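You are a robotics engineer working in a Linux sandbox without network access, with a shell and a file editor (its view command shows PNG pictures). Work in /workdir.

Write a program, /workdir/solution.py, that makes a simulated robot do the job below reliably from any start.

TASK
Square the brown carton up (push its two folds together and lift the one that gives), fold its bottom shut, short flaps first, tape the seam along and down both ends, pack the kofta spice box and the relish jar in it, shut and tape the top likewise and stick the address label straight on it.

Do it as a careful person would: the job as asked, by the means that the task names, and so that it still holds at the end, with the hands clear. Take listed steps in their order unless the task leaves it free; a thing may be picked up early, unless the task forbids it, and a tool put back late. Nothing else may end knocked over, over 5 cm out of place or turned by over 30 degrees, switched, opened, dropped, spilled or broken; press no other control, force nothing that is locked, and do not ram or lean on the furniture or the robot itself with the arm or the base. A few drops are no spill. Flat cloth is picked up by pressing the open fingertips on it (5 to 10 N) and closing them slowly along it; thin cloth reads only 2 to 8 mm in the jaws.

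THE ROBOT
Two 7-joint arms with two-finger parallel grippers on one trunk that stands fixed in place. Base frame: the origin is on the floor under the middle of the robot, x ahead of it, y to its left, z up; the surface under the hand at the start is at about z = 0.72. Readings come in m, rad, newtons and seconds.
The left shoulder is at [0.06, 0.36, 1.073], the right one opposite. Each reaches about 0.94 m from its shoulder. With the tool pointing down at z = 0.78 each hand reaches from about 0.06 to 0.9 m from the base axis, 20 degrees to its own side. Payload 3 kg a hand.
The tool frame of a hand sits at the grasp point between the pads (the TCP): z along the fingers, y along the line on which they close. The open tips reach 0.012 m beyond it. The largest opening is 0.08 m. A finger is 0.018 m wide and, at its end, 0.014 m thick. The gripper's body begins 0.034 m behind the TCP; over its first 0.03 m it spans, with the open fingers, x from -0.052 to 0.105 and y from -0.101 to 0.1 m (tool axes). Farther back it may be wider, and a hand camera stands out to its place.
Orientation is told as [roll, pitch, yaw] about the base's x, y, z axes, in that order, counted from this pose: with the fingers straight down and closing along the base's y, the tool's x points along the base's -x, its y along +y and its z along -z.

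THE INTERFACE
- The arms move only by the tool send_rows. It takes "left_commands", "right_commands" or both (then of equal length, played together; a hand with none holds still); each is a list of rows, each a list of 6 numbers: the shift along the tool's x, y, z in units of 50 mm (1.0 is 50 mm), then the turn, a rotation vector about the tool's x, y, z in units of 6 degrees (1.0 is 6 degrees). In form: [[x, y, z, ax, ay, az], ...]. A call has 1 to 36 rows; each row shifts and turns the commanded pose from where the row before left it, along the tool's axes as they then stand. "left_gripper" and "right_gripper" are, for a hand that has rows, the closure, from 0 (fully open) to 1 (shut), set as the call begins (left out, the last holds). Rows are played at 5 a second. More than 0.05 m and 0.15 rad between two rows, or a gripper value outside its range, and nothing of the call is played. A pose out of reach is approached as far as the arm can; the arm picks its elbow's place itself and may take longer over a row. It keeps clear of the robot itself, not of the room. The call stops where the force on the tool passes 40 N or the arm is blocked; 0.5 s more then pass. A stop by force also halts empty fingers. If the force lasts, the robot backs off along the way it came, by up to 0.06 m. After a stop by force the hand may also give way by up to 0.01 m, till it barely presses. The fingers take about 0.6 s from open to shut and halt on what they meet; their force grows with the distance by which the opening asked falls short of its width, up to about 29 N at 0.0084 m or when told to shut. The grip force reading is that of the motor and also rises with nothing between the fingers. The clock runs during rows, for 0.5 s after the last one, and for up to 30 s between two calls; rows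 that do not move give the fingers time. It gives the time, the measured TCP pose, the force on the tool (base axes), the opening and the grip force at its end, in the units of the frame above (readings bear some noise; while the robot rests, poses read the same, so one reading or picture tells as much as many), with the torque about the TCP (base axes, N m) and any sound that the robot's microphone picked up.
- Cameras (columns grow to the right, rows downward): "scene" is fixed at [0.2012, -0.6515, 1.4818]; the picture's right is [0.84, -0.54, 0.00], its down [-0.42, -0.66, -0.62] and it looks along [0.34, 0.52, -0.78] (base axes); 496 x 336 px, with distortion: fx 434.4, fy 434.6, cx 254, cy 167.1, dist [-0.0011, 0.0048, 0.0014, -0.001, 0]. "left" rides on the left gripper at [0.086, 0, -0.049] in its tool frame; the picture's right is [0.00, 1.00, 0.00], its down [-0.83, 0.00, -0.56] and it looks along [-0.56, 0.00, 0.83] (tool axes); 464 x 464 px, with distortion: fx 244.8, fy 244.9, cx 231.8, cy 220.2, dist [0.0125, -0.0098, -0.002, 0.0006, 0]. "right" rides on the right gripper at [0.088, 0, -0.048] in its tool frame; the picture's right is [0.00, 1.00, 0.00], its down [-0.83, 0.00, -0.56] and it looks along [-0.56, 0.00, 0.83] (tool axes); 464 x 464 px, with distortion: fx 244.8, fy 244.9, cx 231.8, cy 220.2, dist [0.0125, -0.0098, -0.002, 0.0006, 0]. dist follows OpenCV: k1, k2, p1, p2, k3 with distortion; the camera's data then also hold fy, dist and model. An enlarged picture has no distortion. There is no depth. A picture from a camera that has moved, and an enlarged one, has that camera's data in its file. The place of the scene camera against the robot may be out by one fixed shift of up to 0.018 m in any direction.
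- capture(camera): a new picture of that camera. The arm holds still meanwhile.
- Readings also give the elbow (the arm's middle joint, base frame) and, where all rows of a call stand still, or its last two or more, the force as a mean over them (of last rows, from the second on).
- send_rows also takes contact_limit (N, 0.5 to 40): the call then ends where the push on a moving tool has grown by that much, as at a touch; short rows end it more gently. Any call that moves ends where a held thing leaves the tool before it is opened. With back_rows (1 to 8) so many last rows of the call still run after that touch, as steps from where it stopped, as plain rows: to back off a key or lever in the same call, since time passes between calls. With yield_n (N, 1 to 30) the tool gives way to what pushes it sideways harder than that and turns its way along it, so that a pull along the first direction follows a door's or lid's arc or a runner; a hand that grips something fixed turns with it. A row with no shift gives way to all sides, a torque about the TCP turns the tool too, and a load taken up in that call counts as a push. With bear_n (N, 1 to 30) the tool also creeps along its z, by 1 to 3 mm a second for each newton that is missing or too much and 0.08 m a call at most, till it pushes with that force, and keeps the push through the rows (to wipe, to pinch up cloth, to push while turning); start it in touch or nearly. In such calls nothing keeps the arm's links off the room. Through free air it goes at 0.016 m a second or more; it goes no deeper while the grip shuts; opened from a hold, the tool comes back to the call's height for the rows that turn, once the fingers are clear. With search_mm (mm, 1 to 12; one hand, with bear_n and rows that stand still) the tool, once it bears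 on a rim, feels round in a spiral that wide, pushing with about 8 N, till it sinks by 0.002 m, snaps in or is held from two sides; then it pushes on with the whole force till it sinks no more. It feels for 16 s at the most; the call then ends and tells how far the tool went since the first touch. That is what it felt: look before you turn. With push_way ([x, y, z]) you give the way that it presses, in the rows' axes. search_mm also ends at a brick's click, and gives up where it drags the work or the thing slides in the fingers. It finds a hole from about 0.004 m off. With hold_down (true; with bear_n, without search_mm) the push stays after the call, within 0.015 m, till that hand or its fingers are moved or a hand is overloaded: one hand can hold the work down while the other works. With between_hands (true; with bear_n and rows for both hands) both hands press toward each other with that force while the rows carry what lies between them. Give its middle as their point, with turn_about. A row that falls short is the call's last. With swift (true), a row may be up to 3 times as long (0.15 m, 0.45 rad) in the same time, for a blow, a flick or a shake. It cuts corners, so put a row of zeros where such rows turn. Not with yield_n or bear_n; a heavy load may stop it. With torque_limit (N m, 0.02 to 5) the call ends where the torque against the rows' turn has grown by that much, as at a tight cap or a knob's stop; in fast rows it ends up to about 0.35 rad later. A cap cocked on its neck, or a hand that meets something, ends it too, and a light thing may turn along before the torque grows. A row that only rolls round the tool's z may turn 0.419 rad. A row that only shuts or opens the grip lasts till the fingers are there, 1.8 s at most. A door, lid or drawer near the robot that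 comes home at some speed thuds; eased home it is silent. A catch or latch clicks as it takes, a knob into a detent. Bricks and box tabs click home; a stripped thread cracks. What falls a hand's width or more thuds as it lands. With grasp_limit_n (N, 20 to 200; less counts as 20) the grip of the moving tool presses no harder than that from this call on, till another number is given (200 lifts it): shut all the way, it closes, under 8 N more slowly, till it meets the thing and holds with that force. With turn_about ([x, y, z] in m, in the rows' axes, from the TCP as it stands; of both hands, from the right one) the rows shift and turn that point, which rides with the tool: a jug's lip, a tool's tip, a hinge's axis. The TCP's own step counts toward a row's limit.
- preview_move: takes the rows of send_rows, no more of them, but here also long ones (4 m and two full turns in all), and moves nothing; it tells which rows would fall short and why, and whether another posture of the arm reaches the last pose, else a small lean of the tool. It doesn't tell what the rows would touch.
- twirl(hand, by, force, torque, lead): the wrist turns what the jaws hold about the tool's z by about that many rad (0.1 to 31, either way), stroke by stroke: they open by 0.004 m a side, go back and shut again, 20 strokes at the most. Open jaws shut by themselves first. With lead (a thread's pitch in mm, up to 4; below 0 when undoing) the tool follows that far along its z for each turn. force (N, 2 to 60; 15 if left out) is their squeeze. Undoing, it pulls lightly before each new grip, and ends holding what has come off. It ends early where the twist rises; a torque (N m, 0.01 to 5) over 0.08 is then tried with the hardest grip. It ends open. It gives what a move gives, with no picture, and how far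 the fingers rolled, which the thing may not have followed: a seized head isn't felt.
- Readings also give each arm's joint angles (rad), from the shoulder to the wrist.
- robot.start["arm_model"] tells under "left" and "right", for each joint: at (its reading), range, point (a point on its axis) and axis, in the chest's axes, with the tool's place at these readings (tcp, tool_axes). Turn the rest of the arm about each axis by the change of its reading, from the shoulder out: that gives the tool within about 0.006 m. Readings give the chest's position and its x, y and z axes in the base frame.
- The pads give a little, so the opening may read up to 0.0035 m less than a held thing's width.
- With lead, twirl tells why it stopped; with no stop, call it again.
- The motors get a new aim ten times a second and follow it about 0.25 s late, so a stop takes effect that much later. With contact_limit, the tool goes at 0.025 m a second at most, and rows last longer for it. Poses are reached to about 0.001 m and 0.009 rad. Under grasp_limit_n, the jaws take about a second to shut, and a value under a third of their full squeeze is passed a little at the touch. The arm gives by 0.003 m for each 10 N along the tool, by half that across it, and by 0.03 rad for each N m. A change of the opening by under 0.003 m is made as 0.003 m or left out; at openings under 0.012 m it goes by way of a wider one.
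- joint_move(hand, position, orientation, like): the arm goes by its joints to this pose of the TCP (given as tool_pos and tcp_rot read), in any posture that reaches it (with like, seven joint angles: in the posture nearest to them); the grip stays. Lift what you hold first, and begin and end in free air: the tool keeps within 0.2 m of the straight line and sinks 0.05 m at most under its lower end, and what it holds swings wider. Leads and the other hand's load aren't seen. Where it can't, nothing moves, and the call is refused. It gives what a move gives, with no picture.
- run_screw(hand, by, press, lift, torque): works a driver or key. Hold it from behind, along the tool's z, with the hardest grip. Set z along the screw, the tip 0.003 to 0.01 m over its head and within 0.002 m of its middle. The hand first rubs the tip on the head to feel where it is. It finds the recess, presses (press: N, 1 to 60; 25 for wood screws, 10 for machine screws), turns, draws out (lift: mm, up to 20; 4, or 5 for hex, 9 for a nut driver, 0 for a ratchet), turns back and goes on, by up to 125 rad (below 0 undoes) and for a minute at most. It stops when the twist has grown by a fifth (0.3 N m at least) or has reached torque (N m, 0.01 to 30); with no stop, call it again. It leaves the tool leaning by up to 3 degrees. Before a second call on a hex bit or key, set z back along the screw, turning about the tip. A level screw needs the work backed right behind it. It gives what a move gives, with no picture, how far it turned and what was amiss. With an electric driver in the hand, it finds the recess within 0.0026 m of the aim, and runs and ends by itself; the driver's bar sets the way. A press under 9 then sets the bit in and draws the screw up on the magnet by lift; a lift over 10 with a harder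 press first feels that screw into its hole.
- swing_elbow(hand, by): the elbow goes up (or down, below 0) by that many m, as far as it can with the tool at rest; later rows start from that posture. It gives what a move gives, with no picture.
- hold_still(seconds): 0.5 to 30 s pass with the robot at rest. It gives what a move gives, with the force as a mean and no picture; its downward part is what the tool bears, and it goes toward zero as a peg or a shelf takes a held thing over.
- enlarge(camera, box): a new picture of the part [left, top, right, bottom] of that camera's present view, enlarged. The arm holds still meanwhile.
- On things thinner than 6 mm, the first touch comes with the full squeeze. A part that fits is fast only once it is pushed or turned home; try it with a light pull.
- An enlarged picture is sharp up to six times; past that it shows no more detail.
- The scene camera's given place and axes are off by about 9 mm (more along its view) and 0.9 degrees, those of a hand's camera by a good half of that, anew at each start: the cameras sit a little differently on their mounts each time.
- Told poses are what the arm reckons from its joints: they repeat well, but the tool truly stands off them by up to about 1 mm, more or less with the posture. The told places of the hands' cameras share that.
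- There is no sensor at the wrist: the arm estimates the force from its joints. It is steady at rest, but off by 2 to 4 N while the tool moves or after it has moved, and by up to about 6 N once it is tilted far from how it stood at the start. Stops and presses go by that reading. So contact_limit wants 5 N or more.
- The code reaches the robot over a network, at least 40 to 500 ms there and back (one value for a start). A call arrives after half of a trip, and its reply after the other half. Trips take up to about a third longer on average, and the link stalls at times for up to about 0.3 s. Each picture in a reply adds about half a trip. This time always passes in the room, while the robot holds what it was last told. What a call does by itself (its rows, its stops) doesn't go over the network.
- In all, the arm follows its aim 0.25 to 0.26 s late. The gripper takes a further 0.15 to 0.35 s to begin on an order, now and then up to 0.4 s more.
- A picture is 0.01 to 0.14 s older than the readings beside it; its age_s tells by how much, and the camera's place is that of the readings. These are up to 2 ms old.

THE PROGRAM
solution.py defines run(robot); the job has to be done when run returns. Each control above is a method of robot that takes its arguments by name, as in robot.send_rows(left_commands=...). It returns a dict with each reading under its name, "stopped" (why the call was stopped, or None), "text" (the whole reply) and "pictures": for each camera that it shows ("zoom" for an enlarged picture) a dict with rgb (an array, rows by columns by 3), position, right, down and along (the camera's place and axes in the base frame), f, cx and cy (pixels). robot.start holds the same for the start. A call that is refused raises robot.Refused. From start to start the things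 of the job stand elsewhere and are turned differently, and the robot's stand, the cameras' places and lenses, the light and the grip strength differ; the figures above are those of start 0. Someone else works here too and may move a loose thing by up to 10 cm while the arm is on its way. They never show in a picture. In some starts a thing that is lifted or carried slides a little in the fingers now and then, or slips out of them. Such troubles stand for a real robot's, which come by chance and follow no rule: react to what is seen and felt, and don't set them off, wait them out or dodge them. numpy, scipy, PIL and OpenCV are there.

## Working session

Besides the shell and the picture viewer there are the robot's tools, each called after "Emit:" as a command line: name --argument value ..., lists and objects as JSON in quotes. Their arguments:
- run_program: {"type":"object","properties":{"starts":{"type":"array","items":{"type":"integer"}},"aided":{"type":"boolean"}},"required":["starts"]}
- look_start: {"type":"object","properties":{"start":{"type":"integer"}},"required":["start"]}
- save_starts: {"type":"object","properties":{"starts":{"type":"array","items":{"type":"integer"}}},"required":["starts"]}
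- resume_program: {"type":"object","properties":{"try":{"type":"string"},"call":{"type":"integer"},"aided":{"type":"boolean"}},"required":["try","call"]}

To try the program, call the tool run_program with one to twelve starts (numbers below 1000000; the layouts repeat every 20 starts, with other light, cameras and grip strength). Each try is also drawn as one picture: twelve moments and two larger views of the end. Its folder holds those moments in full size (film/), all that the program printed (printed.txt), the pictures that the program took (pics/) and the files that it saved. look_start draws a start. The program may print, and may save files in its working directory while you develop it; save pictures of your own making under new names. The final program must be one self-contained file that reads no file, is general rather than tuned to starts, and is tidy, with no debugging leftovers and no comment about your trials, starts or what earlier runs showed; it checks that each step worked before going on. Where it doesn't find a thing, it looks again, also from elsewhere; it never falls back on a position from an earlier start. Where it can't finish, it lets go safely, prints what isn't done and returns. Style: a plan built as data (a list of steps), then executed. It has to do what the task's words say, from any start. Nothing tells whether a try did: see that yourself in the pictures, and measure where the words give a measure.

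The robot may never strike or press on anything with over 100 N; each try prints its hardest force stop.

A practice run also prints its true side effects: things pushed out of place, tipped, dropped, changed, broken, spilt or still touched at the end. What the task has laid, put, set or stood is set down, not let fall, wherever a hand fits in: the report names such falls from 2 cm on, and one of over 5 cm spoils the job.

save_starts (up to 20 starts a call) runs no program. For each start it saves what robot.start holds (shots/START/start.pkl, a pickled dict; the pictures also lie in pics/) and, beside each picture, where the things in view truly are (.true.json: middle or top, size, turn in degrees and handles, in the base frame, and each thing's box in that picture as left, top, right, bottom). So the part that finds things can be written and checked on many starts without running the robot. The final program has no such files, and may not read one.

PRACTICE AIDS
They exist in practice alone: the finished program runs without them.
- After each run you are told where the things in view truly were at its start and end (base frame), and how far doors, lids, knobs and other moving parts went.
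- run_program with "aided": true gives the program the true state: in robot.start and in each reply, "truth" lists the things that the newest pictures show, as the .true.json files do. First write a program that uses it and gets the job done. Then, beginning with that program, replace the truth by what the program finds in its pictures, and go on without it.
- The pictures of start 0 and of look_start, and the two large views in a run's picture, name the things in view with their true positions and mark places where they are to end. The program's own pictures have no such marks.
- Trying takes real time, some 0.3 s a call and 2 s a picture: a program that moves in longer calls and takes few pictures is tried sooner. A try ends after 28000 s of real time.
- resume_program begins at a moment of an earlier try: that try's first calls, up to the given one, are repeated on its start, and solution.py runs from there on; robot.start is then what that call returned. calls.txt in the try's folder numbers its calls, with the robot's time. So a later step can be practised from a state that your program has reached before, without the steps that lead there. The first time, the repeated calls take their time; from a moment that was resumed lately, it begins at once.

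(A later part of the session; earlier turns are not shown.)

```bash
cd /workdir/dev; ls; wc -l src/*.py src_recovery/*.py
```

```text
base.py
build.py
c2.py
cast.py
coll.py
dry.py
e1.py
e10.py
e11.py
e12.py
e13.py
e14.py
e15.py
e16.py
e17.py
e18.py
e19.py
e2.py
e20.py
e21.py
e22.py
e23.py
e24.py
e25.py
e26.py
e27.py
e28.py
e29.py
e3.py
e30.py
e31.py
e32.py
e33.py
e34.py
e35.py
e36.py
e37.py
e38.py
e39.py
e4.py
e40.py
e41.py
e42.py
e43.py
e44.py
e45.py
e46.py
e5.py
e6.py
e7.py
e8.py
e9.py
ed.py
ext.py
final_103.txt
final_110.txt
final_119.txt
final_123.txt
k1.py
k10.py
k11.py
k12.py
k13.py
k14.py
k2.py
k20.py
k3.py
k4.py
k5.py
k6.py
k7.py
k8.py
k9.py
kin.py
lay.py
lays.py
leaf.py
lg.sh
lib.py
mkx.sh
mont.py
o2.py
ortho.py
sm.py
spots.pkl
src
src_recovery
sub.py
t1.py
t2.py
t_ev.py
t_ev2.py
t_ev3.py
t_ev4.py
t_flap.py
t_grey.py
t_gun.py
t_h.py
t_h2.py
t_h3.py
t_j5.py
t_jar.py
t_over.py
t_peel.py
t_spots.py
t_spots2.py
t_sq.py
t_stand.py
t_tape.py
t_tape2.py
t_true.py
t_white.py
tail.py
v1.py
v2.py
v3.py
v4.py
v5.py
v6.py
v7.py
v8.py
v9.py
x1.py
x_data.txt
x_drop.txt
x_head.py
x_last.txt
x_over.txt
   199 src/a_geom.py
   255 src/c_view.py
   263 src/d_things.py
   132 src/e_arms.py
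   272 src/f_poses.py
   173 src/h_scene.py
   182 src/j_room.py
   137 src/k_erect.py
   160 src/m_close.py
   121 src/p_pack.py
   131 src/y_plan.py
   201 src_recovery/a_geom.py
   256 src_recovery/c_view.py
   274 src_recovery/d_things.py
   132 src_recovery/e_arms.py
   280 src_recovery/f_poses.py
   173 src_recovery/h_scene.py
   182 src_recovery/j_room.py
   134 src_recovery/k_erect.py
   224 src_recovery/m_close.py
   121 src_recovery/p_pack.py
   131 src_recovery/y_plan.py
  4133 total
```

```bash
cd /workdir/dev; diff -ru src src_recovery | head -400
```

```text
diff -ru src/a_geom.py src_recovery/a_geom.py
--- src/a_geom.py	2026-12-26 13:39:29.020641569 +0000
+++ src_recovery/a_geom.py	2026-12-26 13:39:28.992404571 +0000
@@ -29,8 +29,9 @@
 FLOOR = 0.0045                                           # the long flaps, between the short ones
 JAR_RADIUS, JAR_HEIGHT = 0.026, 0.064
 BOX_SIZE = np.array([0.085, 0.045, 0.040])
-THICKNESS = {"jar": 2 * JAR_RADIUS, "box": BOX_SIZE[1], "gun": 0.0225, "carton": CARD}     # between the jaws
-OPENING = {"jar": 0.072, "box": 0.063, "gun": 0.056, "carton": 0.032}
+OVERTURNED = "overturned gun"                            # the tape gun, if it has fallen onto its roll
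+THICKNESS = {"jar": 2 * JAR_RADIUS, "box": BOX_SIZE[1], "gun": 0.0225, OVERTURNED: 0.0225, "carton": CARD}     # between the jaws
+OPENING = {"jar": 0.072, "box": 0.063, "gun": 0.056, OVERTURNED: 0.056, "carton": 0.032}
 LABEL_LENGTH, LABEL_WIDTH, LABEL_Z = 0.114, 0.076, TABLE + 0.075
 LABEL_ACROSS = 0.034                                     # its place on the lid, as on the leaflet
 TIP = 0.012                                              # fingertips beyond the TCP
@@ -197,3 +198,4 @@
 def disc(centre, radius, corners=20):
     angles = np.arange(corners) * 360 / corners
     return centre + radius * np.column_stack([cos(angles), sin(angles), 0 * angles])
+
diff -ru src/c_view.py src_recovery/c_view.py
--- src/c_view.py	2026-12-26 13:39:29.020931350 +0000
+++ src_recovery/c_view.py	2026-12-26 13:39:28.992455273 +0000
@@ -253,3 +253,4 @@
             if score[top] > best[0]:
                 best = (score[top], Place(*self.grid[top][:2], yaw))
         return best[1], best[0]
+
diff -ru src/d_things.py src_recovery/d_things.py
--- src/d_things.py	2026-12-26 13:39:29.021149320 +0000
+++ src_recovery/d_things.py	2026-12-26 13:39:28.992809171 +0000
@@ -83,6 +83,14 @@
     return Block.spanning(place.at(z=GUN_Z), place.axes, *GUN_HANDLE).faces() + [hub]
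 
 
+def overturned_gun_faces(values):
+    """As much of them as its plate leaves in view when that is on top."""
+    place = Place(*values)
+    hub = disc(GUN_ROLL * (1, -1, 1) + Z * (TABLE + 2 * ROLL_HALF), HUB_RADIUS, 48)
+    handle = Block.standing(place, (-0.153, -0.04), (0.0062, 0.0282), (0.007, 0.037))
+    return handle.faces() + [place.at(z=0) + hub[hub[:, 1] < -0.022] @ place.axes.T]
+
+
 def blocks_of(name, place):
     """A thing on the table (of the carton, its flat state) as boxes to keep clear of."""
     if name == "carton":
@@ -92,7 +100,7 @@
                 for yaw in (0, 60, 120)]
     if name == "box":
         return [Block(place.at(z=TABLE + BOX_SIZE[2] / 2), place.axes, BOX_SIZE / 2)]
-    if name == "gun":
+    if name in ("gun", OVERTURNED):
         roll = place.shifted(*GUN_ROLL[:2])
         handle = Block.standing(place, *GUN_HANDLE[:2], (0, 0.045))
         nose = Block.standing(place, (0.08, 0.155), (-0.063, -0.015), (0, 0.056))
@@ -132,6 +140,7 @@
 JAR = Outline(lid_faces, lambda v: (v.rgb[..., 1] - v.rgb[..., 2], v.yellow, v.free))
 BOX = Outline(lambda values: block_faces("box", Place(*values)), lambda v: (v.warmth, v.warm, v.neutral))
 GUN = Outline(gun_faces, lambda v: (v.rgb[..., 0] - 2 * v.rgb[..., 1] + 0.8 * v.rgb[..., 2], v.red, ~v.red))
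+OVERTURNED_GUN = GUN._replace(faces=overturned_gun_faces)
 
 
 class Looks(NamedTuple):
@@ -151,6 +160,7 @@
     "jar": Looks(lid_faces, lambda v: v.yellow, TABLE + JAR_HEIGHT - 0.003, range(1), 0.45, JAR),
     "box": Looks(BOX.faces, lambda v: filled(v.warm, 7), TABLE + 0.03, range(0, 180, 10), 0.45, BOX),
     "gun": Looks(GUN.faces, lambda v: v.red, TABLE + 0.05, range(-180, 180, 5), 0.45, GUN),
+    OVERTURNED: Looks(OVERTURNED_GUN.faces, lambda v: v.red, TABLE + 0.042, range(-180, 180, 5), 0.45, OVERTURNED_GUN),
 }
 
 
@@ -261,3 +271,4 @@
     strip = np.abs(points @ heading(yaw) - front - 0.16) < 0.14
     _, left = sharpest_rise(points[strip] @ heading(yaw - 90), grey[strip])
     return Place(*(heading(yaw) * front + heading(yaw - 90) * left)[:2], yaw)
+
diff -ru src/f_poses.py src_recovery/f_poses.py
--- src/f_poses.py	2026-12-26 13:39:29.021544996 +0000
+++ src_recovery/f_poses.py	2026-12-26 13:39:28.992910362 +0000
@@ -134,6 +134,12 @@
     return [pose.raised(TABLE + gap - z) for pose, gap, z in zip(poses, gaps, lowest)]
 
 
+def upending(place, side, angle):
+    """The hand on the end of the gun's handle, raised about its nose by the angle; it lies on its plate (1) or its roll (-1)."""
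+    grip = place.at(0.153 - 0.285 * cos(angle), side * GUN_GRIP.p[1], GUN_Z - 0.007 + 0.285 * sin(angle))
+    return Pose(grip, hand_axes(-place.along * side, -place.along, np.interp(angle, (30, 65), (0, 45))))
+
+
 def squeezing(pivot, roll, push):
     """Both hands, nearly level, pressing on the long walls at the pivot (a place and its height)."""
     place, z = pivot
@@ -168,6 +174,8 @@
     """Ways to take a thing off the table, the plainest first."""
     if name == "gun":
         return [Pose(place.at(z=GUN_Z) + place.axes @ GUN_GRIP.p, place.axes @ GUN_GRIP.R)]
+    if name == OVERTURNED:
+        return [upending(place, -1, 0)]
     if name == "jar":
         return [Pose(place.at(z=TABLE + 0.055), hand_axes(heading(yaw))) for yaw in range(0, 360, 20)]
     return [Pose(place.at(along * end, 0, TABLE + 0.037), hand_axes(place.along * end, lean=lean))
diff -ru src/h_scene.py src_recovery/h_scene.py
--- src/h_scene.py	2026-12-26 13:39:29.021742180 +0000
+++ src_recovery/h_scene.py	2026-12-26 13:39:28.992849032 +0000
@@ -1,7 +1,7 @@
 
 # ---------------------------------------------------------------- what is where
 
-KEEPER = {"carton": "right", "gun": "right", "leaflet": "right", "label": "left", "jar": "left", "box": "left"}
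+KEEPER = {"carton": "right", "gun": "right", OVERTURNED: "right", "leaflet": "right", "label": "left", "jar": "left", "box": "left"}
 PARK = {"left": Pose(vec(0.40, 0.25, 1.08), hand_axes(heading(135))),
         "right": Pose(vec(0.45, -0.52, 1.08), hand_axes(heading(-135)))}
 PARK_JOINTS = {"left": [0.31, -0.61, 0.0, 2.63, 0.0, 1.12, -0.47], "right": [-0.39, -0.39, 0.0, 2.45, 0.0, 1.08, -1.18]}
diff -ru src/k_erect.py src_recovery/k_erect.py
--- src/k_erect.py	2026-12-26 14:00:40.907587541 +0000
+++ src_recovery/k_erect.py	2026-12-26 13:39:28.993017421 +0000
@@ -4,10 +4,7 @@
 def slide_flat(job):
     """Drags the flat carton, under the right fingertips, to where there is room to square it."""
     arms, flat, goal = job.arms, job.carton, job.spots["square"]
-    way = [job.spots["corner"], goal]
-    if flat.distance(goal) < 0.03:                               # small circles: it turns with the hand only while it slides
-        way[:1] = [goal._replace(yaw=yaw).shifted(0.007 * cos(60 * k), 0.007 * sin(60 * k))
-                   for k, yaw in enumerate(np.linspace(flat.yaw, goal.yaw, 24))]
+    way = [job.spots["corner"], goal] if flat.distance(goal) > 0.03 else [goal]
 
     def on_top(place, up=-0.005):
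         return tip_at(place.at(0.075, 0, TABLE + 0.013 + up), hand_axes(-place.across))
diff -ru src/m_close.py src_recovery/m_close.py
--- src/m_close.py	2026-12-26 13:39:29.022880031 +0000
+++ src_recovery/m_close.py	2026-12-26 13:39:28.992965224 +0000
@@ -59,8 +59,72 @@
     set_down(job, rest)
 
 
+def ease_of(job, name, place):
+    """The room that the gun would have at the place, and the hand that takes it there."""
+    blocks, points = job.blocks_besides(name), np.concatenate([block.points(0.03) for block in blocks_of(name, place)])
+    return min(clearance(points, blocks), job.table_margin(place.at()) - 0.06, 0.02,
+               grasp_margin(job, name, "right", moving_grasps(name, place)[0], blocks))
+
+
+def drag_gun(job, name, home):
+    """Unless the gun lies well, drags it under the fingertips to near its home, at first along the leaflet."""
+    arms, place, sideways = job.arms, job.places[name], job.places["leaflet"].across
+    if ease_of(job, name, place) > 0 and place.distance(home) < 0.2:
+        return
+    shifts = product(np.arange(-1, 6) * 0.03, repeat=2)
+    spot = max((job.rightward(Place(home.x + ahead, home.y, place.yaw), aside) for ahead, aside in shifts),
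+               key=lambda spot: ease_of(job, name, spot) - 0.03 * spot.distance(home))
+    way = spot.at() - place.at()
+    corner = sideways * (way @ sideways)
+
+    def room(touch):
+        poses = [touch.moved(shift) for shift in (*np.linspace(0, corner, 12), *np.linspace(corner, way, 6))]
+        return min(reach_margin("right", poses), clearance(hand_points(poses), job.blocks_besides(name)))
+
+    hub = place.at(GUN_ROLL[0], 0, GUN_Z + ROLL_HALF)
+    touch = max((tip_at(hub, hand_axes(heading(yaw))) for yaw in range(0, 360, 10)), key=room)
+    require(room(touch) > -0.008, "the right hand can't get at the gun")
+    arms.fly("right", touch.at_height(1.03), touch.raised(0.1), grip=1)
+    met = arms.go("right", touch.raised(-0.008), step=0.004, contact_limit=8)
+    require(met and arms.aim["right"].p[2] < touch.p[2] + 0.015, "the gun doesn't lie as it seemed")
+    del job.shapes[name]
+    arms.go("right", arms.aim["right"].moved(corner), arms.aim["right"].moved(way), step=0.012, bear_n=12)
+    arms.rise("right", rest=1)
+    job.seek(name, [job.look("right")], near=spot)
+    job.find_carton()
+
+
+def turn_gun_back(job, home):
+    """Lifts the overturned gun by its handle's end, swings it through under the hand and lays it down the other way."""
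+    arms = job.arms
+    take(job, OVERTURNED, "right", moving_grasps)
+    lifting, laying = ([upending(place, side, angle) for angle in np.linspace(0, 65, 9)]
+                       for place, side in ((job.places[OVERTURNED], -1), (home, 1)))
+    arms.go("right", *lifting, lifting[-1].raised(0.06), step=0.02)
+    arms.fly("right", laying[-1].raised(0.06), step=0.02, spin=5, rest=2)
+    arms.go("right", *laying[::-1], step=0.015, rest=1)
+    release(job)
+    arms.rise("right", rest=1)
+    job.seek("gun", [job.look("right")], near=home)
+
+
+def retrieve_gun(job):
+    """Finds the gun after a mishap; if it has fallen badly, brings it to where and how it can be taken."""
+    home = job.gun_home or job.places["gun"]
+    job.shapes.pop(OVERTURNED, None)
+    try:
+        job.seek("gun")
+    except Trouble:
+        job.seek(OVERTURNED)
+        drag_gun(job, OVERTURNED, home)
+        turn_gun_back(job, home)
+    drag_gun(job, "gun", home)
+
+
 def tape_seam(job):
     """Runs the gun up the far end, along the seam and down the near end, cuts the tape and lays the gun back."""
+    if "gun" not in job.shapes:
+        retrieve_gun(job)
     arms, carton = job.arms, job.carton
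     aside = Pose(carton.at(0, 0.26, job.rim + 0.17), hand_axes(carton.across))
     wall, top = END + ROLLER_RADIUS, CARD / 2 + ROLLER_RADIUS
diff -ru src/y_plan.py src_recovery/y_plan.py
--- src/y_plan.py	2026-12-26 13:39:29.023427007 +0000
+++ src_recovery/y_plan.py	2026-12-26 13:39:28.992863889 +0000
@@ -89,13 +89,13 @@
 
 
 def take_stock(job):
-    """Lets go, and looks where the carton is now, and whatever else has been in the hands."""
+    """Lets go, and looks where the carton is now, and the jar or the box if it has been in a hand."""
     let_go(job)
     if "survey" in job.seen_done:
         job.park()
         job.find_carton()
-        for name in set(job.places) - set(job.shapes) - job.seen_done:
-            if job.inside is None or name == "gun" or not now_inside(job, name):
+        for name in {"jar", "box"} - set(job.shapes) - job.seen_done:
+            if job.inside is None or not now_inside(job, name):
                 job.seek(name)
 
 
```

```bash
cd /workdir/dev; cat src/a_geom.py src/c_view.py
```

```text
"""Erect a flat carton, tape its bottom, pack it, tape its top and label it, with two arms.

The hand cameras find everything; the job is the list PLAN at the end of this file.
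Lengths are in metres, angles in degrees, all in the base frame.
"""
from collections import Counter
from contextlib import suppress
from functools import lru_cache, partial
from itertools import product
from typing import Callable, NamedTuple

import cv2
import numpy as np
from scipy.ndimage import gaussian_filter1d, map_coordinates
from scipy.optimize import least_squares
from scipy.spatial.transform import Rotation

# ---------------------------------------------------------------- dimensions

TABLE = 0.72
LENGTH, WIDTH, HEIGHT, FLAP, CARD = 0.22, 0.15, 0.101, 0.076, 0.0035   # carton, inside
SIDE, END = WIDTH / 2 + CARD, LENGTH / 2 + CARD          # outer faces, from the middle
SIDE_HINGE, END_HINGE = SIDE - CARD / 2, END - CARD / 2
FLUTE_PITCH = 0.017
SHORT_DROP = 0.004                                       # short flaps hinge lower than long ones
RIM_INVERTED = TABLE + FLAP + HEIGHT                     # upper hinges when it stands on its flaps
RIM_UPRIGHT = TABLE + HEIGHT + 0.0015
LID = RIM_UPRIGHT + CARD / 2
FLOOR = 0.0045                                           # the long flaps, between the short ones
JAR_RADIUS, JAR_HEIGHT = 0.026, 0.064
BOX_SIZE = np.array([0.085, 0.045, 0.040])
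THICKNESS = {"jar": 2 * JAR_RADIUS, "box": BOX_SIZE[1], "gun": 0.0225, "carton": CARD}     # between the jaws
OPENING = {"jar": 0.072, "box": 0.063, "gun": 0.056, "carton": 0.032}
LABEL_LENGTH, LABEL_WIDTH, LABEL_Z = 0.114, 0.076, TABLE + 0.075
LABEL_ACROSS = 0.034                                     # its place on the lid, as on the leaflet
TIP = 0.012                                              # fingertips beyond the TCP
SHOULDER = {"left": np.array([0.06, 0.36, 1.073]), "right": np.array([0.06, -0.36, 1.073])}
HANDS = ("left", "right")


class Trouble(Exception):
    """Something did not go as planned."""


TROUBLES = (Trouble, ValueError, IndexError)             # the last two come of a picture with nothing to measure in it


def require(condition, complaint):
    if not condition:
        raise Trouble(complaint)


# ---------------------------------------------------------------- geometry

X, Y, Z = np.eye(3)
FINGERS_DOWN = np.diag([-1.0, 1.0, -1.0])


def vec(*values):
    return np.array(values, float)


def unit(v):
    return v / np.linalg.norm(v)


def sin(angle):
    return np.sin(np.radians(angle))


def cos(angle):
    return np.cos(np.radians(angle))


def turn(axis, angle):
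    return Rotation.from_rotvec(unit(axis) * np.radians(angle)).as_matrix()


def heading(yaw):
    return vec(cos(yaw), sin(yaw), 0)


def yaw_of(way):
    return np.degrees(np.arctan2(way[1], way[0]))


def wrap(angle, period=360):
    return (angle + period / 2) % period - period / 2


class Pose(NamedTuple):
    """Place and axes of a tool."""
    p: np.ndarray
    R: np.ndarray

    @property
    def wrist(self):
        return self.p - self.R[:, 2] * 0.21

    def moved(self, shift):
        return Pose(self.p + shift, self.R)

    def raised(self, rise):
        return self.moved(Z * rise)

    def unlikeness(self, other):
        return np.abs(other.R - self.R).sum() + 10 * np.linalg.norm(other.p - self.p)

    def at_height(self, z):
        return self.raised(z - self.p[2])


class Place(NamedTuple):
    """Where a thing stands on the table; `along` is its long axis."""
    x: float
    y: float
    yaw: float = 0.0

    @property
    def along(self):
        return heading(self.yaw)

    @property
    def across(self):
        return heading(self.yaw + 90)

    @property
    def axes(self):
        return np.column_stack([self.along, self.across, Z])

    def at(self, along=0.0, across=0.0, z=TABLE):
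        return vec(self.x, self.y, z) + self.along * along + self.across * across

    def shifted(self, along, across=0.0, yaw=0.0):
        return Place(*self.at(along, across)[:2], self.yaw + yaw)

    def distance(self, other):
        return np.hypot(self.x - other.x, self.y - other.y)


def hand_axes(camera_way, lean_way=None, lean=0.0):
    """Tool axes: fingers down and the camera towards camera_way, then leaned towards lean_way."""
    upright = np.column_stack([camera_way, np.cross(-Z, camera_way), -Z])
    return turn(np.cross(Z, camera_way if lean_way is None else lean_way), lean) @ upright


def tip_at(point, R):
    """The pose that has the middle of the fingertips' end face at the point."""
    return Pose(point - R[:, 2] * TIP, R)


def touching(point, normal, R):
    """The pose in which the leading edge of the shut fingertips touches a surface at the point."""
    lead = np.clip(8 * (R.T @ -normal)[:2], -1, 1) * (0.009, 0.014)
    return Pose(point - R @ vec(*lead, TIP), R)


def flap_ways(out, angle):
    """Direction from the hinge to the edge, and the outer normal, of a flap folded in by the angle."""
    return Z * cos(angle) - out * sin(angle), out * cos(angle) + Z * sin(angle)


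class Block(NamedTuple):
    """A box in space."""
    centre: np.ndarray
    axes: np.ndarray
    half: np.ndarray

    @classmethod
    def spanning(cls, origin, axes, *ranges):
        low, high = np.array(ranges, float).T
        return cls(origin + axes @ (low + high) / 2, axes, (high - low) / 2)

    @classmethod
    def standing(cls, place, *ranges):
        return cls.spanning(place.at(), place.axes, *ranges)

    def distance(self, points):
        beyond = np.abs((points - self.centre) @ self.axes) - self.half
        return np.linalg.norm(np.maximum(beyond, 0), axis=-1) + np.minimum(beyond.max(-1), 0)

    def points(self, spacing=0.016):
        lines = [np.linspace(-h, h, int(np.ceil(2 * h / spacing)) + 1) for h in self.half]
        grid = np.stack(np.meshgrid(*lines), -1).reshape(-1, 3)
        return self.centre + grid[np.isclose(np.abs(grid), self.half).any(1)] @ self.axes.T

    def faces(self):
        u, v, w = (self.axes * self.half).T
        return [quad(self.centre + s * c - a - b, 2 * a, 2 * b)
                for a, b, c in ((u, v, w), (v, w, u), (w, u, v)) for s in (-1, 1)]


def quad(corner, one, other):
    return np.array([corner, corner + one, corner + one + other, corner + other])


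def disc(centre, radius, corners=20):
    angles = np.arange(corners) * 360 / corners
    return centre + radius * np.column_stack([cos(angles), sin(angles), 0 * angles])

# ---------------------------------------------------------------- pictures

class View:
    """An undistorted hand-camera picture, with colours relative to the table's grey."""

    def __init__(self, picture, mount, grey=None):
        self.focal = vec(picture["f"], picture.get("fy", picture["f"]))
        self.middle = vec(picture["cx"], picture["cy"])
        lens = np.array([[self.focal[0], 0, self.middle[0]], [0, self.focal[1], self.middle[1]], [0, 0, 1]])
        rgb = cv2.undistort(np.ascontiguousarray(picture["rgb"]), lens, np.asarray(picture.get("dist", np.zeros(5))))
        self.size = vec(*rgb.shape[1::-1])
        self.told_place = np.asarray(picture["position"], float)
        self.told_axes = np.column_stack([picture["right"], picture["down"], picture["along"]])
        self.mount = mount
        self.grey = self.commonest_grey(rgb) if grey is None else grey
        self.overexposed = rgb > 250
        self.rgb = self.relative(rgb)
        r, g, b = np.moveaxis(cv2.GaussianBlur(self.rgb, (0, 0), 0.9) + 0.02, -1, 0)
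        self.redness, self.yellowness, self.light = np.log(r / g), np.log(g / b), (r + g + b) / 3
        self.free = np.ones(r.shape, bool)          # not hidden by the hand or anything in it

    def commonest_grey(self, rgb):
        """The commonest of the cooler colours within the arms' reach on the table's level."""
        area = self.silhouette([quad(vec(0.33, -0.7, TABLE), X * 0.42, Y * 1.08)])
        pixels = cv2.blur(rgb, (5, 5))[::5, ::5][area[::5, ::5]].astype(float) + 1
        warmth = np.log(pixels[:, 0] / pixels[:, 2])
        pixels = pixels[warmth < np.percentile(warmth, 20) + 0.15]
        tints = np.log(pixels) @ np.array([[1, 0, 0.05], [-1, 1, 0.05], [0, -1, 0.05]])
        alike = np.abs(tints[:, None] - tints[::10]).max(2) < 0.04
        return np.median(pixels[alike[:, alike.sum(0).argmax()]], axis=0)

    def relative(self, rgb):
        """The colours against the grey; an overexposed channel is made up from the others, as for white or warm things."""
        r, g, b = np.moveaxis(rgb / self.grey, -1, 0)
        full_r, full_g, full_b = np.moveaxis(self.overexposed, -1, 0)
        b = np.where(full_b, np.maximum(b, np.maximum(r, g)), b)
        g = np.where(full_g, np.maximum(g, np.maximum(b, 0.8 * r)), g)
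        r = np.where(full_r, np.maximum(r, g * np.clip(g / (b + 0.02), 1, 1.5) ** 0.7), r)
        return np.dstack([r, g, b]).astype(np.float32)

    def camera(self, mount=None):
        mount = self.mount if mount is None else mount
        return self.told_place + self.told_axes @ mount[:3], self.told_axes @ Rotation.from_rotvec(mount[3:]).as_matrix()

    def project(self, points, mount=None):
        place, axes = self.camera(mount)
        local = (points - place) @ axes
        return self.middle + self.focal * local[..., :2] / np.maximum(local[..., 2:], 0.01)

    def silhouette(self, faces, grow=0):
        mask = np.zeros(self.size[::-1].astype(int), np.uint8)
        for face in faces:
            if ((face - self.told_place) @ self.told_axes[:, 2]).min() > 0.015:
                cv2.fillConvexPoly(mask, np.rint(self.project(face) * 16).astype(np.int32), 1, shift=4)
        if grow:
            mask = (cv2.dilate if grow > 0 else cv2.erode)(mask, np.ones((2 * abs(grow) + 1,) * 2, np.uint8))
        return mask > 0

    def hide(self, blocks):
        self.free &= ~self.silhouette([face for block in blocks for face in block.faces()], 3)

    def sample(self, image, points):
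        """The image's values at points in space; NaN where the view doesn't show them."""
        pixels = np.clip(self.project(points), -9, 9999).astype(np.float32)
        shown = np.where(self.free, image, np.nan).astype(np.float32)
        return cv2.remap(shown, pixels[..., 0], pixels[..., 1], cv2.INTER_LINEAR, borderValue=np.nan)

    def share(self, mask, faces):
        """The part of the faces' picture that the mask covers."""
        region = self.silhouette(faces) & self.free
        return mask[region].mean() if region.sum() > 12 else np.nan

    @property
    def neutral(self):
        return (np.abs(self.redness) < 0.08) & (np.abs(self.yellowness) < 0.11)

    @property
    def table(self):
        return self.neutral & (self.light > 0.6) & (self.light < 1.3)

    @property
    def card(self):
        return (self.redness > 0.11) & (self.redness < 0.31) & (self.yellowness > 0.14) & (self.yellowness < 0.46)

    @property
    def brown(self):
        return (self.redness > 0.1) & (self.redness < 0.65) & (self.yellowness > 0.12)

    @property
    def yellow(self):
        glare = (self.light > 1.4) & (self.yellowness > 0.33) | self.overexposed[..., 1] & (self.yellowness > 0.12)
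        return (self.redness > -0.05) & (self.redness < 0.55) & ((self.yellowness > 0.56) & (self.light > 0.75) | glare)

    @property
    def red(self):
        return (self.redness > 0.42) & (self.yellowness < 0.45 * self.redness)

    @property
    def white(self):
        return (self.light > min(1.5, 240 / self.grey.mean())) & (np.abs(self.redness) < 0.15) & (np.abs(self.yellowness) < 0.2)

    @property
    def pale(self):
        creamy = self.light + 2 * (self.redness + self.yellowness) > 1.3
        return creamy & (self.light > 1) & (np.abs(self.redness) < 0.13) & (np.abs(self.yellowness) < 0.2)

    @property
    def warm(self):
        return (self.redness > 0.09) & (self.redness + self.yellowness > 0.18)

    @property
    def level(self):
        return np.log(self.rgb[..., 0] + 0.05)

    @property
    def ribbed(self):
        """How much the picture looks like the cut edge of corrugated card."""
        detail = np.abs(cv2.GaussianBlur(self.level, (0, 0), 0.7) - cv2.GaussianBlur(self.level, (0, 0), 2.5))
        return np.clip(cv2.GaussianBlur(detail * self.brown, (0, 0), 1.5) / 0.12, 0, 1)

    @property
    def warmth(self):
        return self.rgb[..., 0] - self.rgb[..., 2]


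class Outline(NamedTuple):
    """How a thing stands out: its faces from its parameters, and (signal, inside, outside) from a view."""
    faces: Callable
    contrast: Callable


class EdgeMatch:
    """Points on an outline's silhouette, each paired with the nearest fitting edge in one view."""

    def __init__(self, view, outline, values, reach):
        self.view, self.outline = view, outline
        faces = outline.faces(values)
        covered = view.silhouette(faces)
        ends, parts, normals, first = [], [], [], 0
        for face in faces:
            corners = view.project(face)
            for k, corner in enumerate(corners):
                step = corners[(k + 1) % len(face)] - corner
                length = np.linalg.norm(step)
                if 1.5 < length < 1500:
                    normal = vec(step[1], -step[0]) / length
                    normal *= np.sign(normal @ (corner - corners.mean(0)))
                    count = max(1, int(length / 5))
                    parts += list((np.arange(count) + 0.5) / count)
                    ends += [(first + k, first + (k + 1) % len(face))] * count
                    normals += [normal] * count
            first += len(face)
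        self.ends, self.parts = np.array(ends, int).reshape(-1, 2), np.array(parts)[:, None]
        self.normals = np.array(normals).reshape(-1, 2)
        self.targets = view.project(self.points(faces))
        self.keep((self.targets > 4).all(1) & (self.targets < view.size - 5).all(1))
        self.keep(~self.look(covered, vec(1.8))[:, 0] & ~self.look(covered, vec(4))[:, 0]
                  & self.look(view.free, vec(-3, 3)).all(1))
        self.expected = len(self.parts)

        signal, inside, outside = outline.contrast(view)
        steps = np.arange(-reach - 1, reach + 1.1, 0.5)
        fall = -gaussian_filter1d(self.look(signal, steps), 1.6, axis=1, order=1, mode="nearest")
        fits = self.look(inside & view.free, steps - 2.5) & self.look(outside & view.free, steps + 2.5)
        fits &= (fall > np.roll(fall, 1, 1)) & (fall >= np.roll(fall, -1, 1)) & (np.abs(steps) <= reach) & (fall > 0.008)
        best = np.clip(np.argmax(fits * fall / (1 + np.abs(steps) / reach), axis=1), 1, len(steps) - 2)
        before, peak, after = (fall[np.arange(len(best)), best + k] for k in (-1, 0, 1))
        offsets = steps[best] + 0.25 * (after - before) / np.maximum(2 * peak - before - after, 1e-9)
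        self.targets = self.targets + self.normals * offsets[:, None]
        self.keep(fits.any(1))

    def keep(self, chosen):
        self.ends, self.parts, self.normals, self.targets = (
            a[chosen] for a in (self.ends, self.parts, self.normals, self.targets))

    def look(self, image, steps):
        pixels = self.targets[:, None] + self.normals[:, None] * steps[None, :, None]
        return map_coordinates(image, [pixels[..., 1], pixels[..., 0]], order=int(image.dtype != bool), mode="nearest")

    def points(self, faces):
        corners = np.concatenate(faces)
        return corners[self.ends[:, 0]] * (1 - self.parts) + corners[self.ends[:, 1]] * self.parts

    def misses(self, faces, mount=None):
        return ((self.view.project(self.points(faces), mount) - self.targets) * self.normals).sum(1)


def fit_outline(views, outline, guess, spread, reaches=(12, 7, 4, 2.5, 2.5)):
    """Parameters that lay the outline on the views' edges, and the part of it that found its edge."""
    guess, spread = np.asarray(guess, float), np.asarray(spread, float)
    steps = np.zeros(len(guess))
    for reach in reaches:
        matches = [EdgeMatch(view, outline, guess + steps * spread, reach) for view in views]

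        def misses(s):
            faces = outline.faces(guess + s * spread)
            return np.concatenate([match.misses(faces) for match in matches] + [s])
        result = least_squares(misses, steps, loss="cauchy", f_scale=reach / 4, max_nfev=8)
        steps = result.x
    found = (np.abs(result.fun[:-len(steps)]) < 1.2).sum()
    return guess + steps * spread, found / max(20, sum(match.expected for match in matches))


def fit_mount(views, things):
    """The camera's offset on its mount (shift, turn) that makes its views of the things agree."""
    spread = np.concatenate([vec(0.005, 0.005, 0.005, 0.008, 0.008, 0.008)] + [vec(0.05, 0.05, 20)] * len(things))
    guess = np.concatenate([views[0].mount] + [place for _, place in things])
    steps = np.zeros(len(guess))
    for reach in (12, 8, 5, 3, 2.5):
        values = guess + steps * spread
        for view in views:
            view.mount = values[:6]
        matches = [[EdgeMatch(view, outline, place, reach) for view in views]
                   for (outline, _), place in zip(things, values[6:].reshape(-1, 3))]

        def misses(s):
            mount, places = np.split(guess + s * spread, [6])
            shapes = [outline.faces(place) for (outline, _), place in zip(things, places.reshape(-1, 3))]
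            return np.concatenate([m.misses(faces, mount) for row, faces in zip(matches, shapes) for m in row] + [s])
        steps = least_squares(misses, steps, loss="cauchy", f_scale=reach / 4, max_nfev=8).x
    for view in views:
        view.mount = (guess + steps * spread)[:6]
    return views[0].mount


class Chart:
    """A grid over a level area, to lay views on."""

    def __init__(self, xs, ys, cell):
        self.cell = cell
        self.grid = np.stack(np.meshgrid(np.arange(*xs, cell), np.arange(*ys, cell), [0.0], indexing="ij"), -1)[:, :, 0]

    def mean(self, views, colour, z):
        """How much of the colour the views show on the level z; NaN where none shows it."""
        layers = np.array([view.sample(colour(view), self.grid + Z * z) for view in views])
        count = np.isfinite(layers).sum(0)
        return np.where(count > 0, np.nansum(layers, 0) / np.maximum(count, 1), np.nan)

    def best_place(self, chart, faces, yaws, rim=0.008):
        """The place where the flat shape is best filled and least surrounded by the charted colour."""
        half = int((max(np.abs(face[:, :2]).max() for face in faces(Place(0, 0))) * 1.5 + rim) / self.cell)
        chart = np.nan_to_num(chart.astype(np.float32), nan=0.25)
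        best = (-np.inf, None)
        for yaw in yaws:
            shape = np.zeros((2 * half + 1,) * 2, np.uint8)
            for face in faces(Place(0, 0, yaw)):
                cv2.fillConvexPoly(shape, np.rint((face[:, 1::-1] / self.cell + half) * 16).astype(np.int32), 1, shift=4)
            ring = cv2.dilate(shape, np.ones((3, 3), np.uint8), iterations=int(np.ceil(rim / self.cell))) - shape
            score = cv2.filter2D(chart, -1, (shape / shape.sum() - 0.7 * ring / ring.sum()).astype(np.float32),
                                 borderType=cv2.BORDER_REPLICATE)
            top = np.unravel_index(score.argmax(), score.shape)
            if score[top] > best[0]:
                best = (score[top], Place(*self.grid[top][:2], yaw))
        return best[1], best[0]
```

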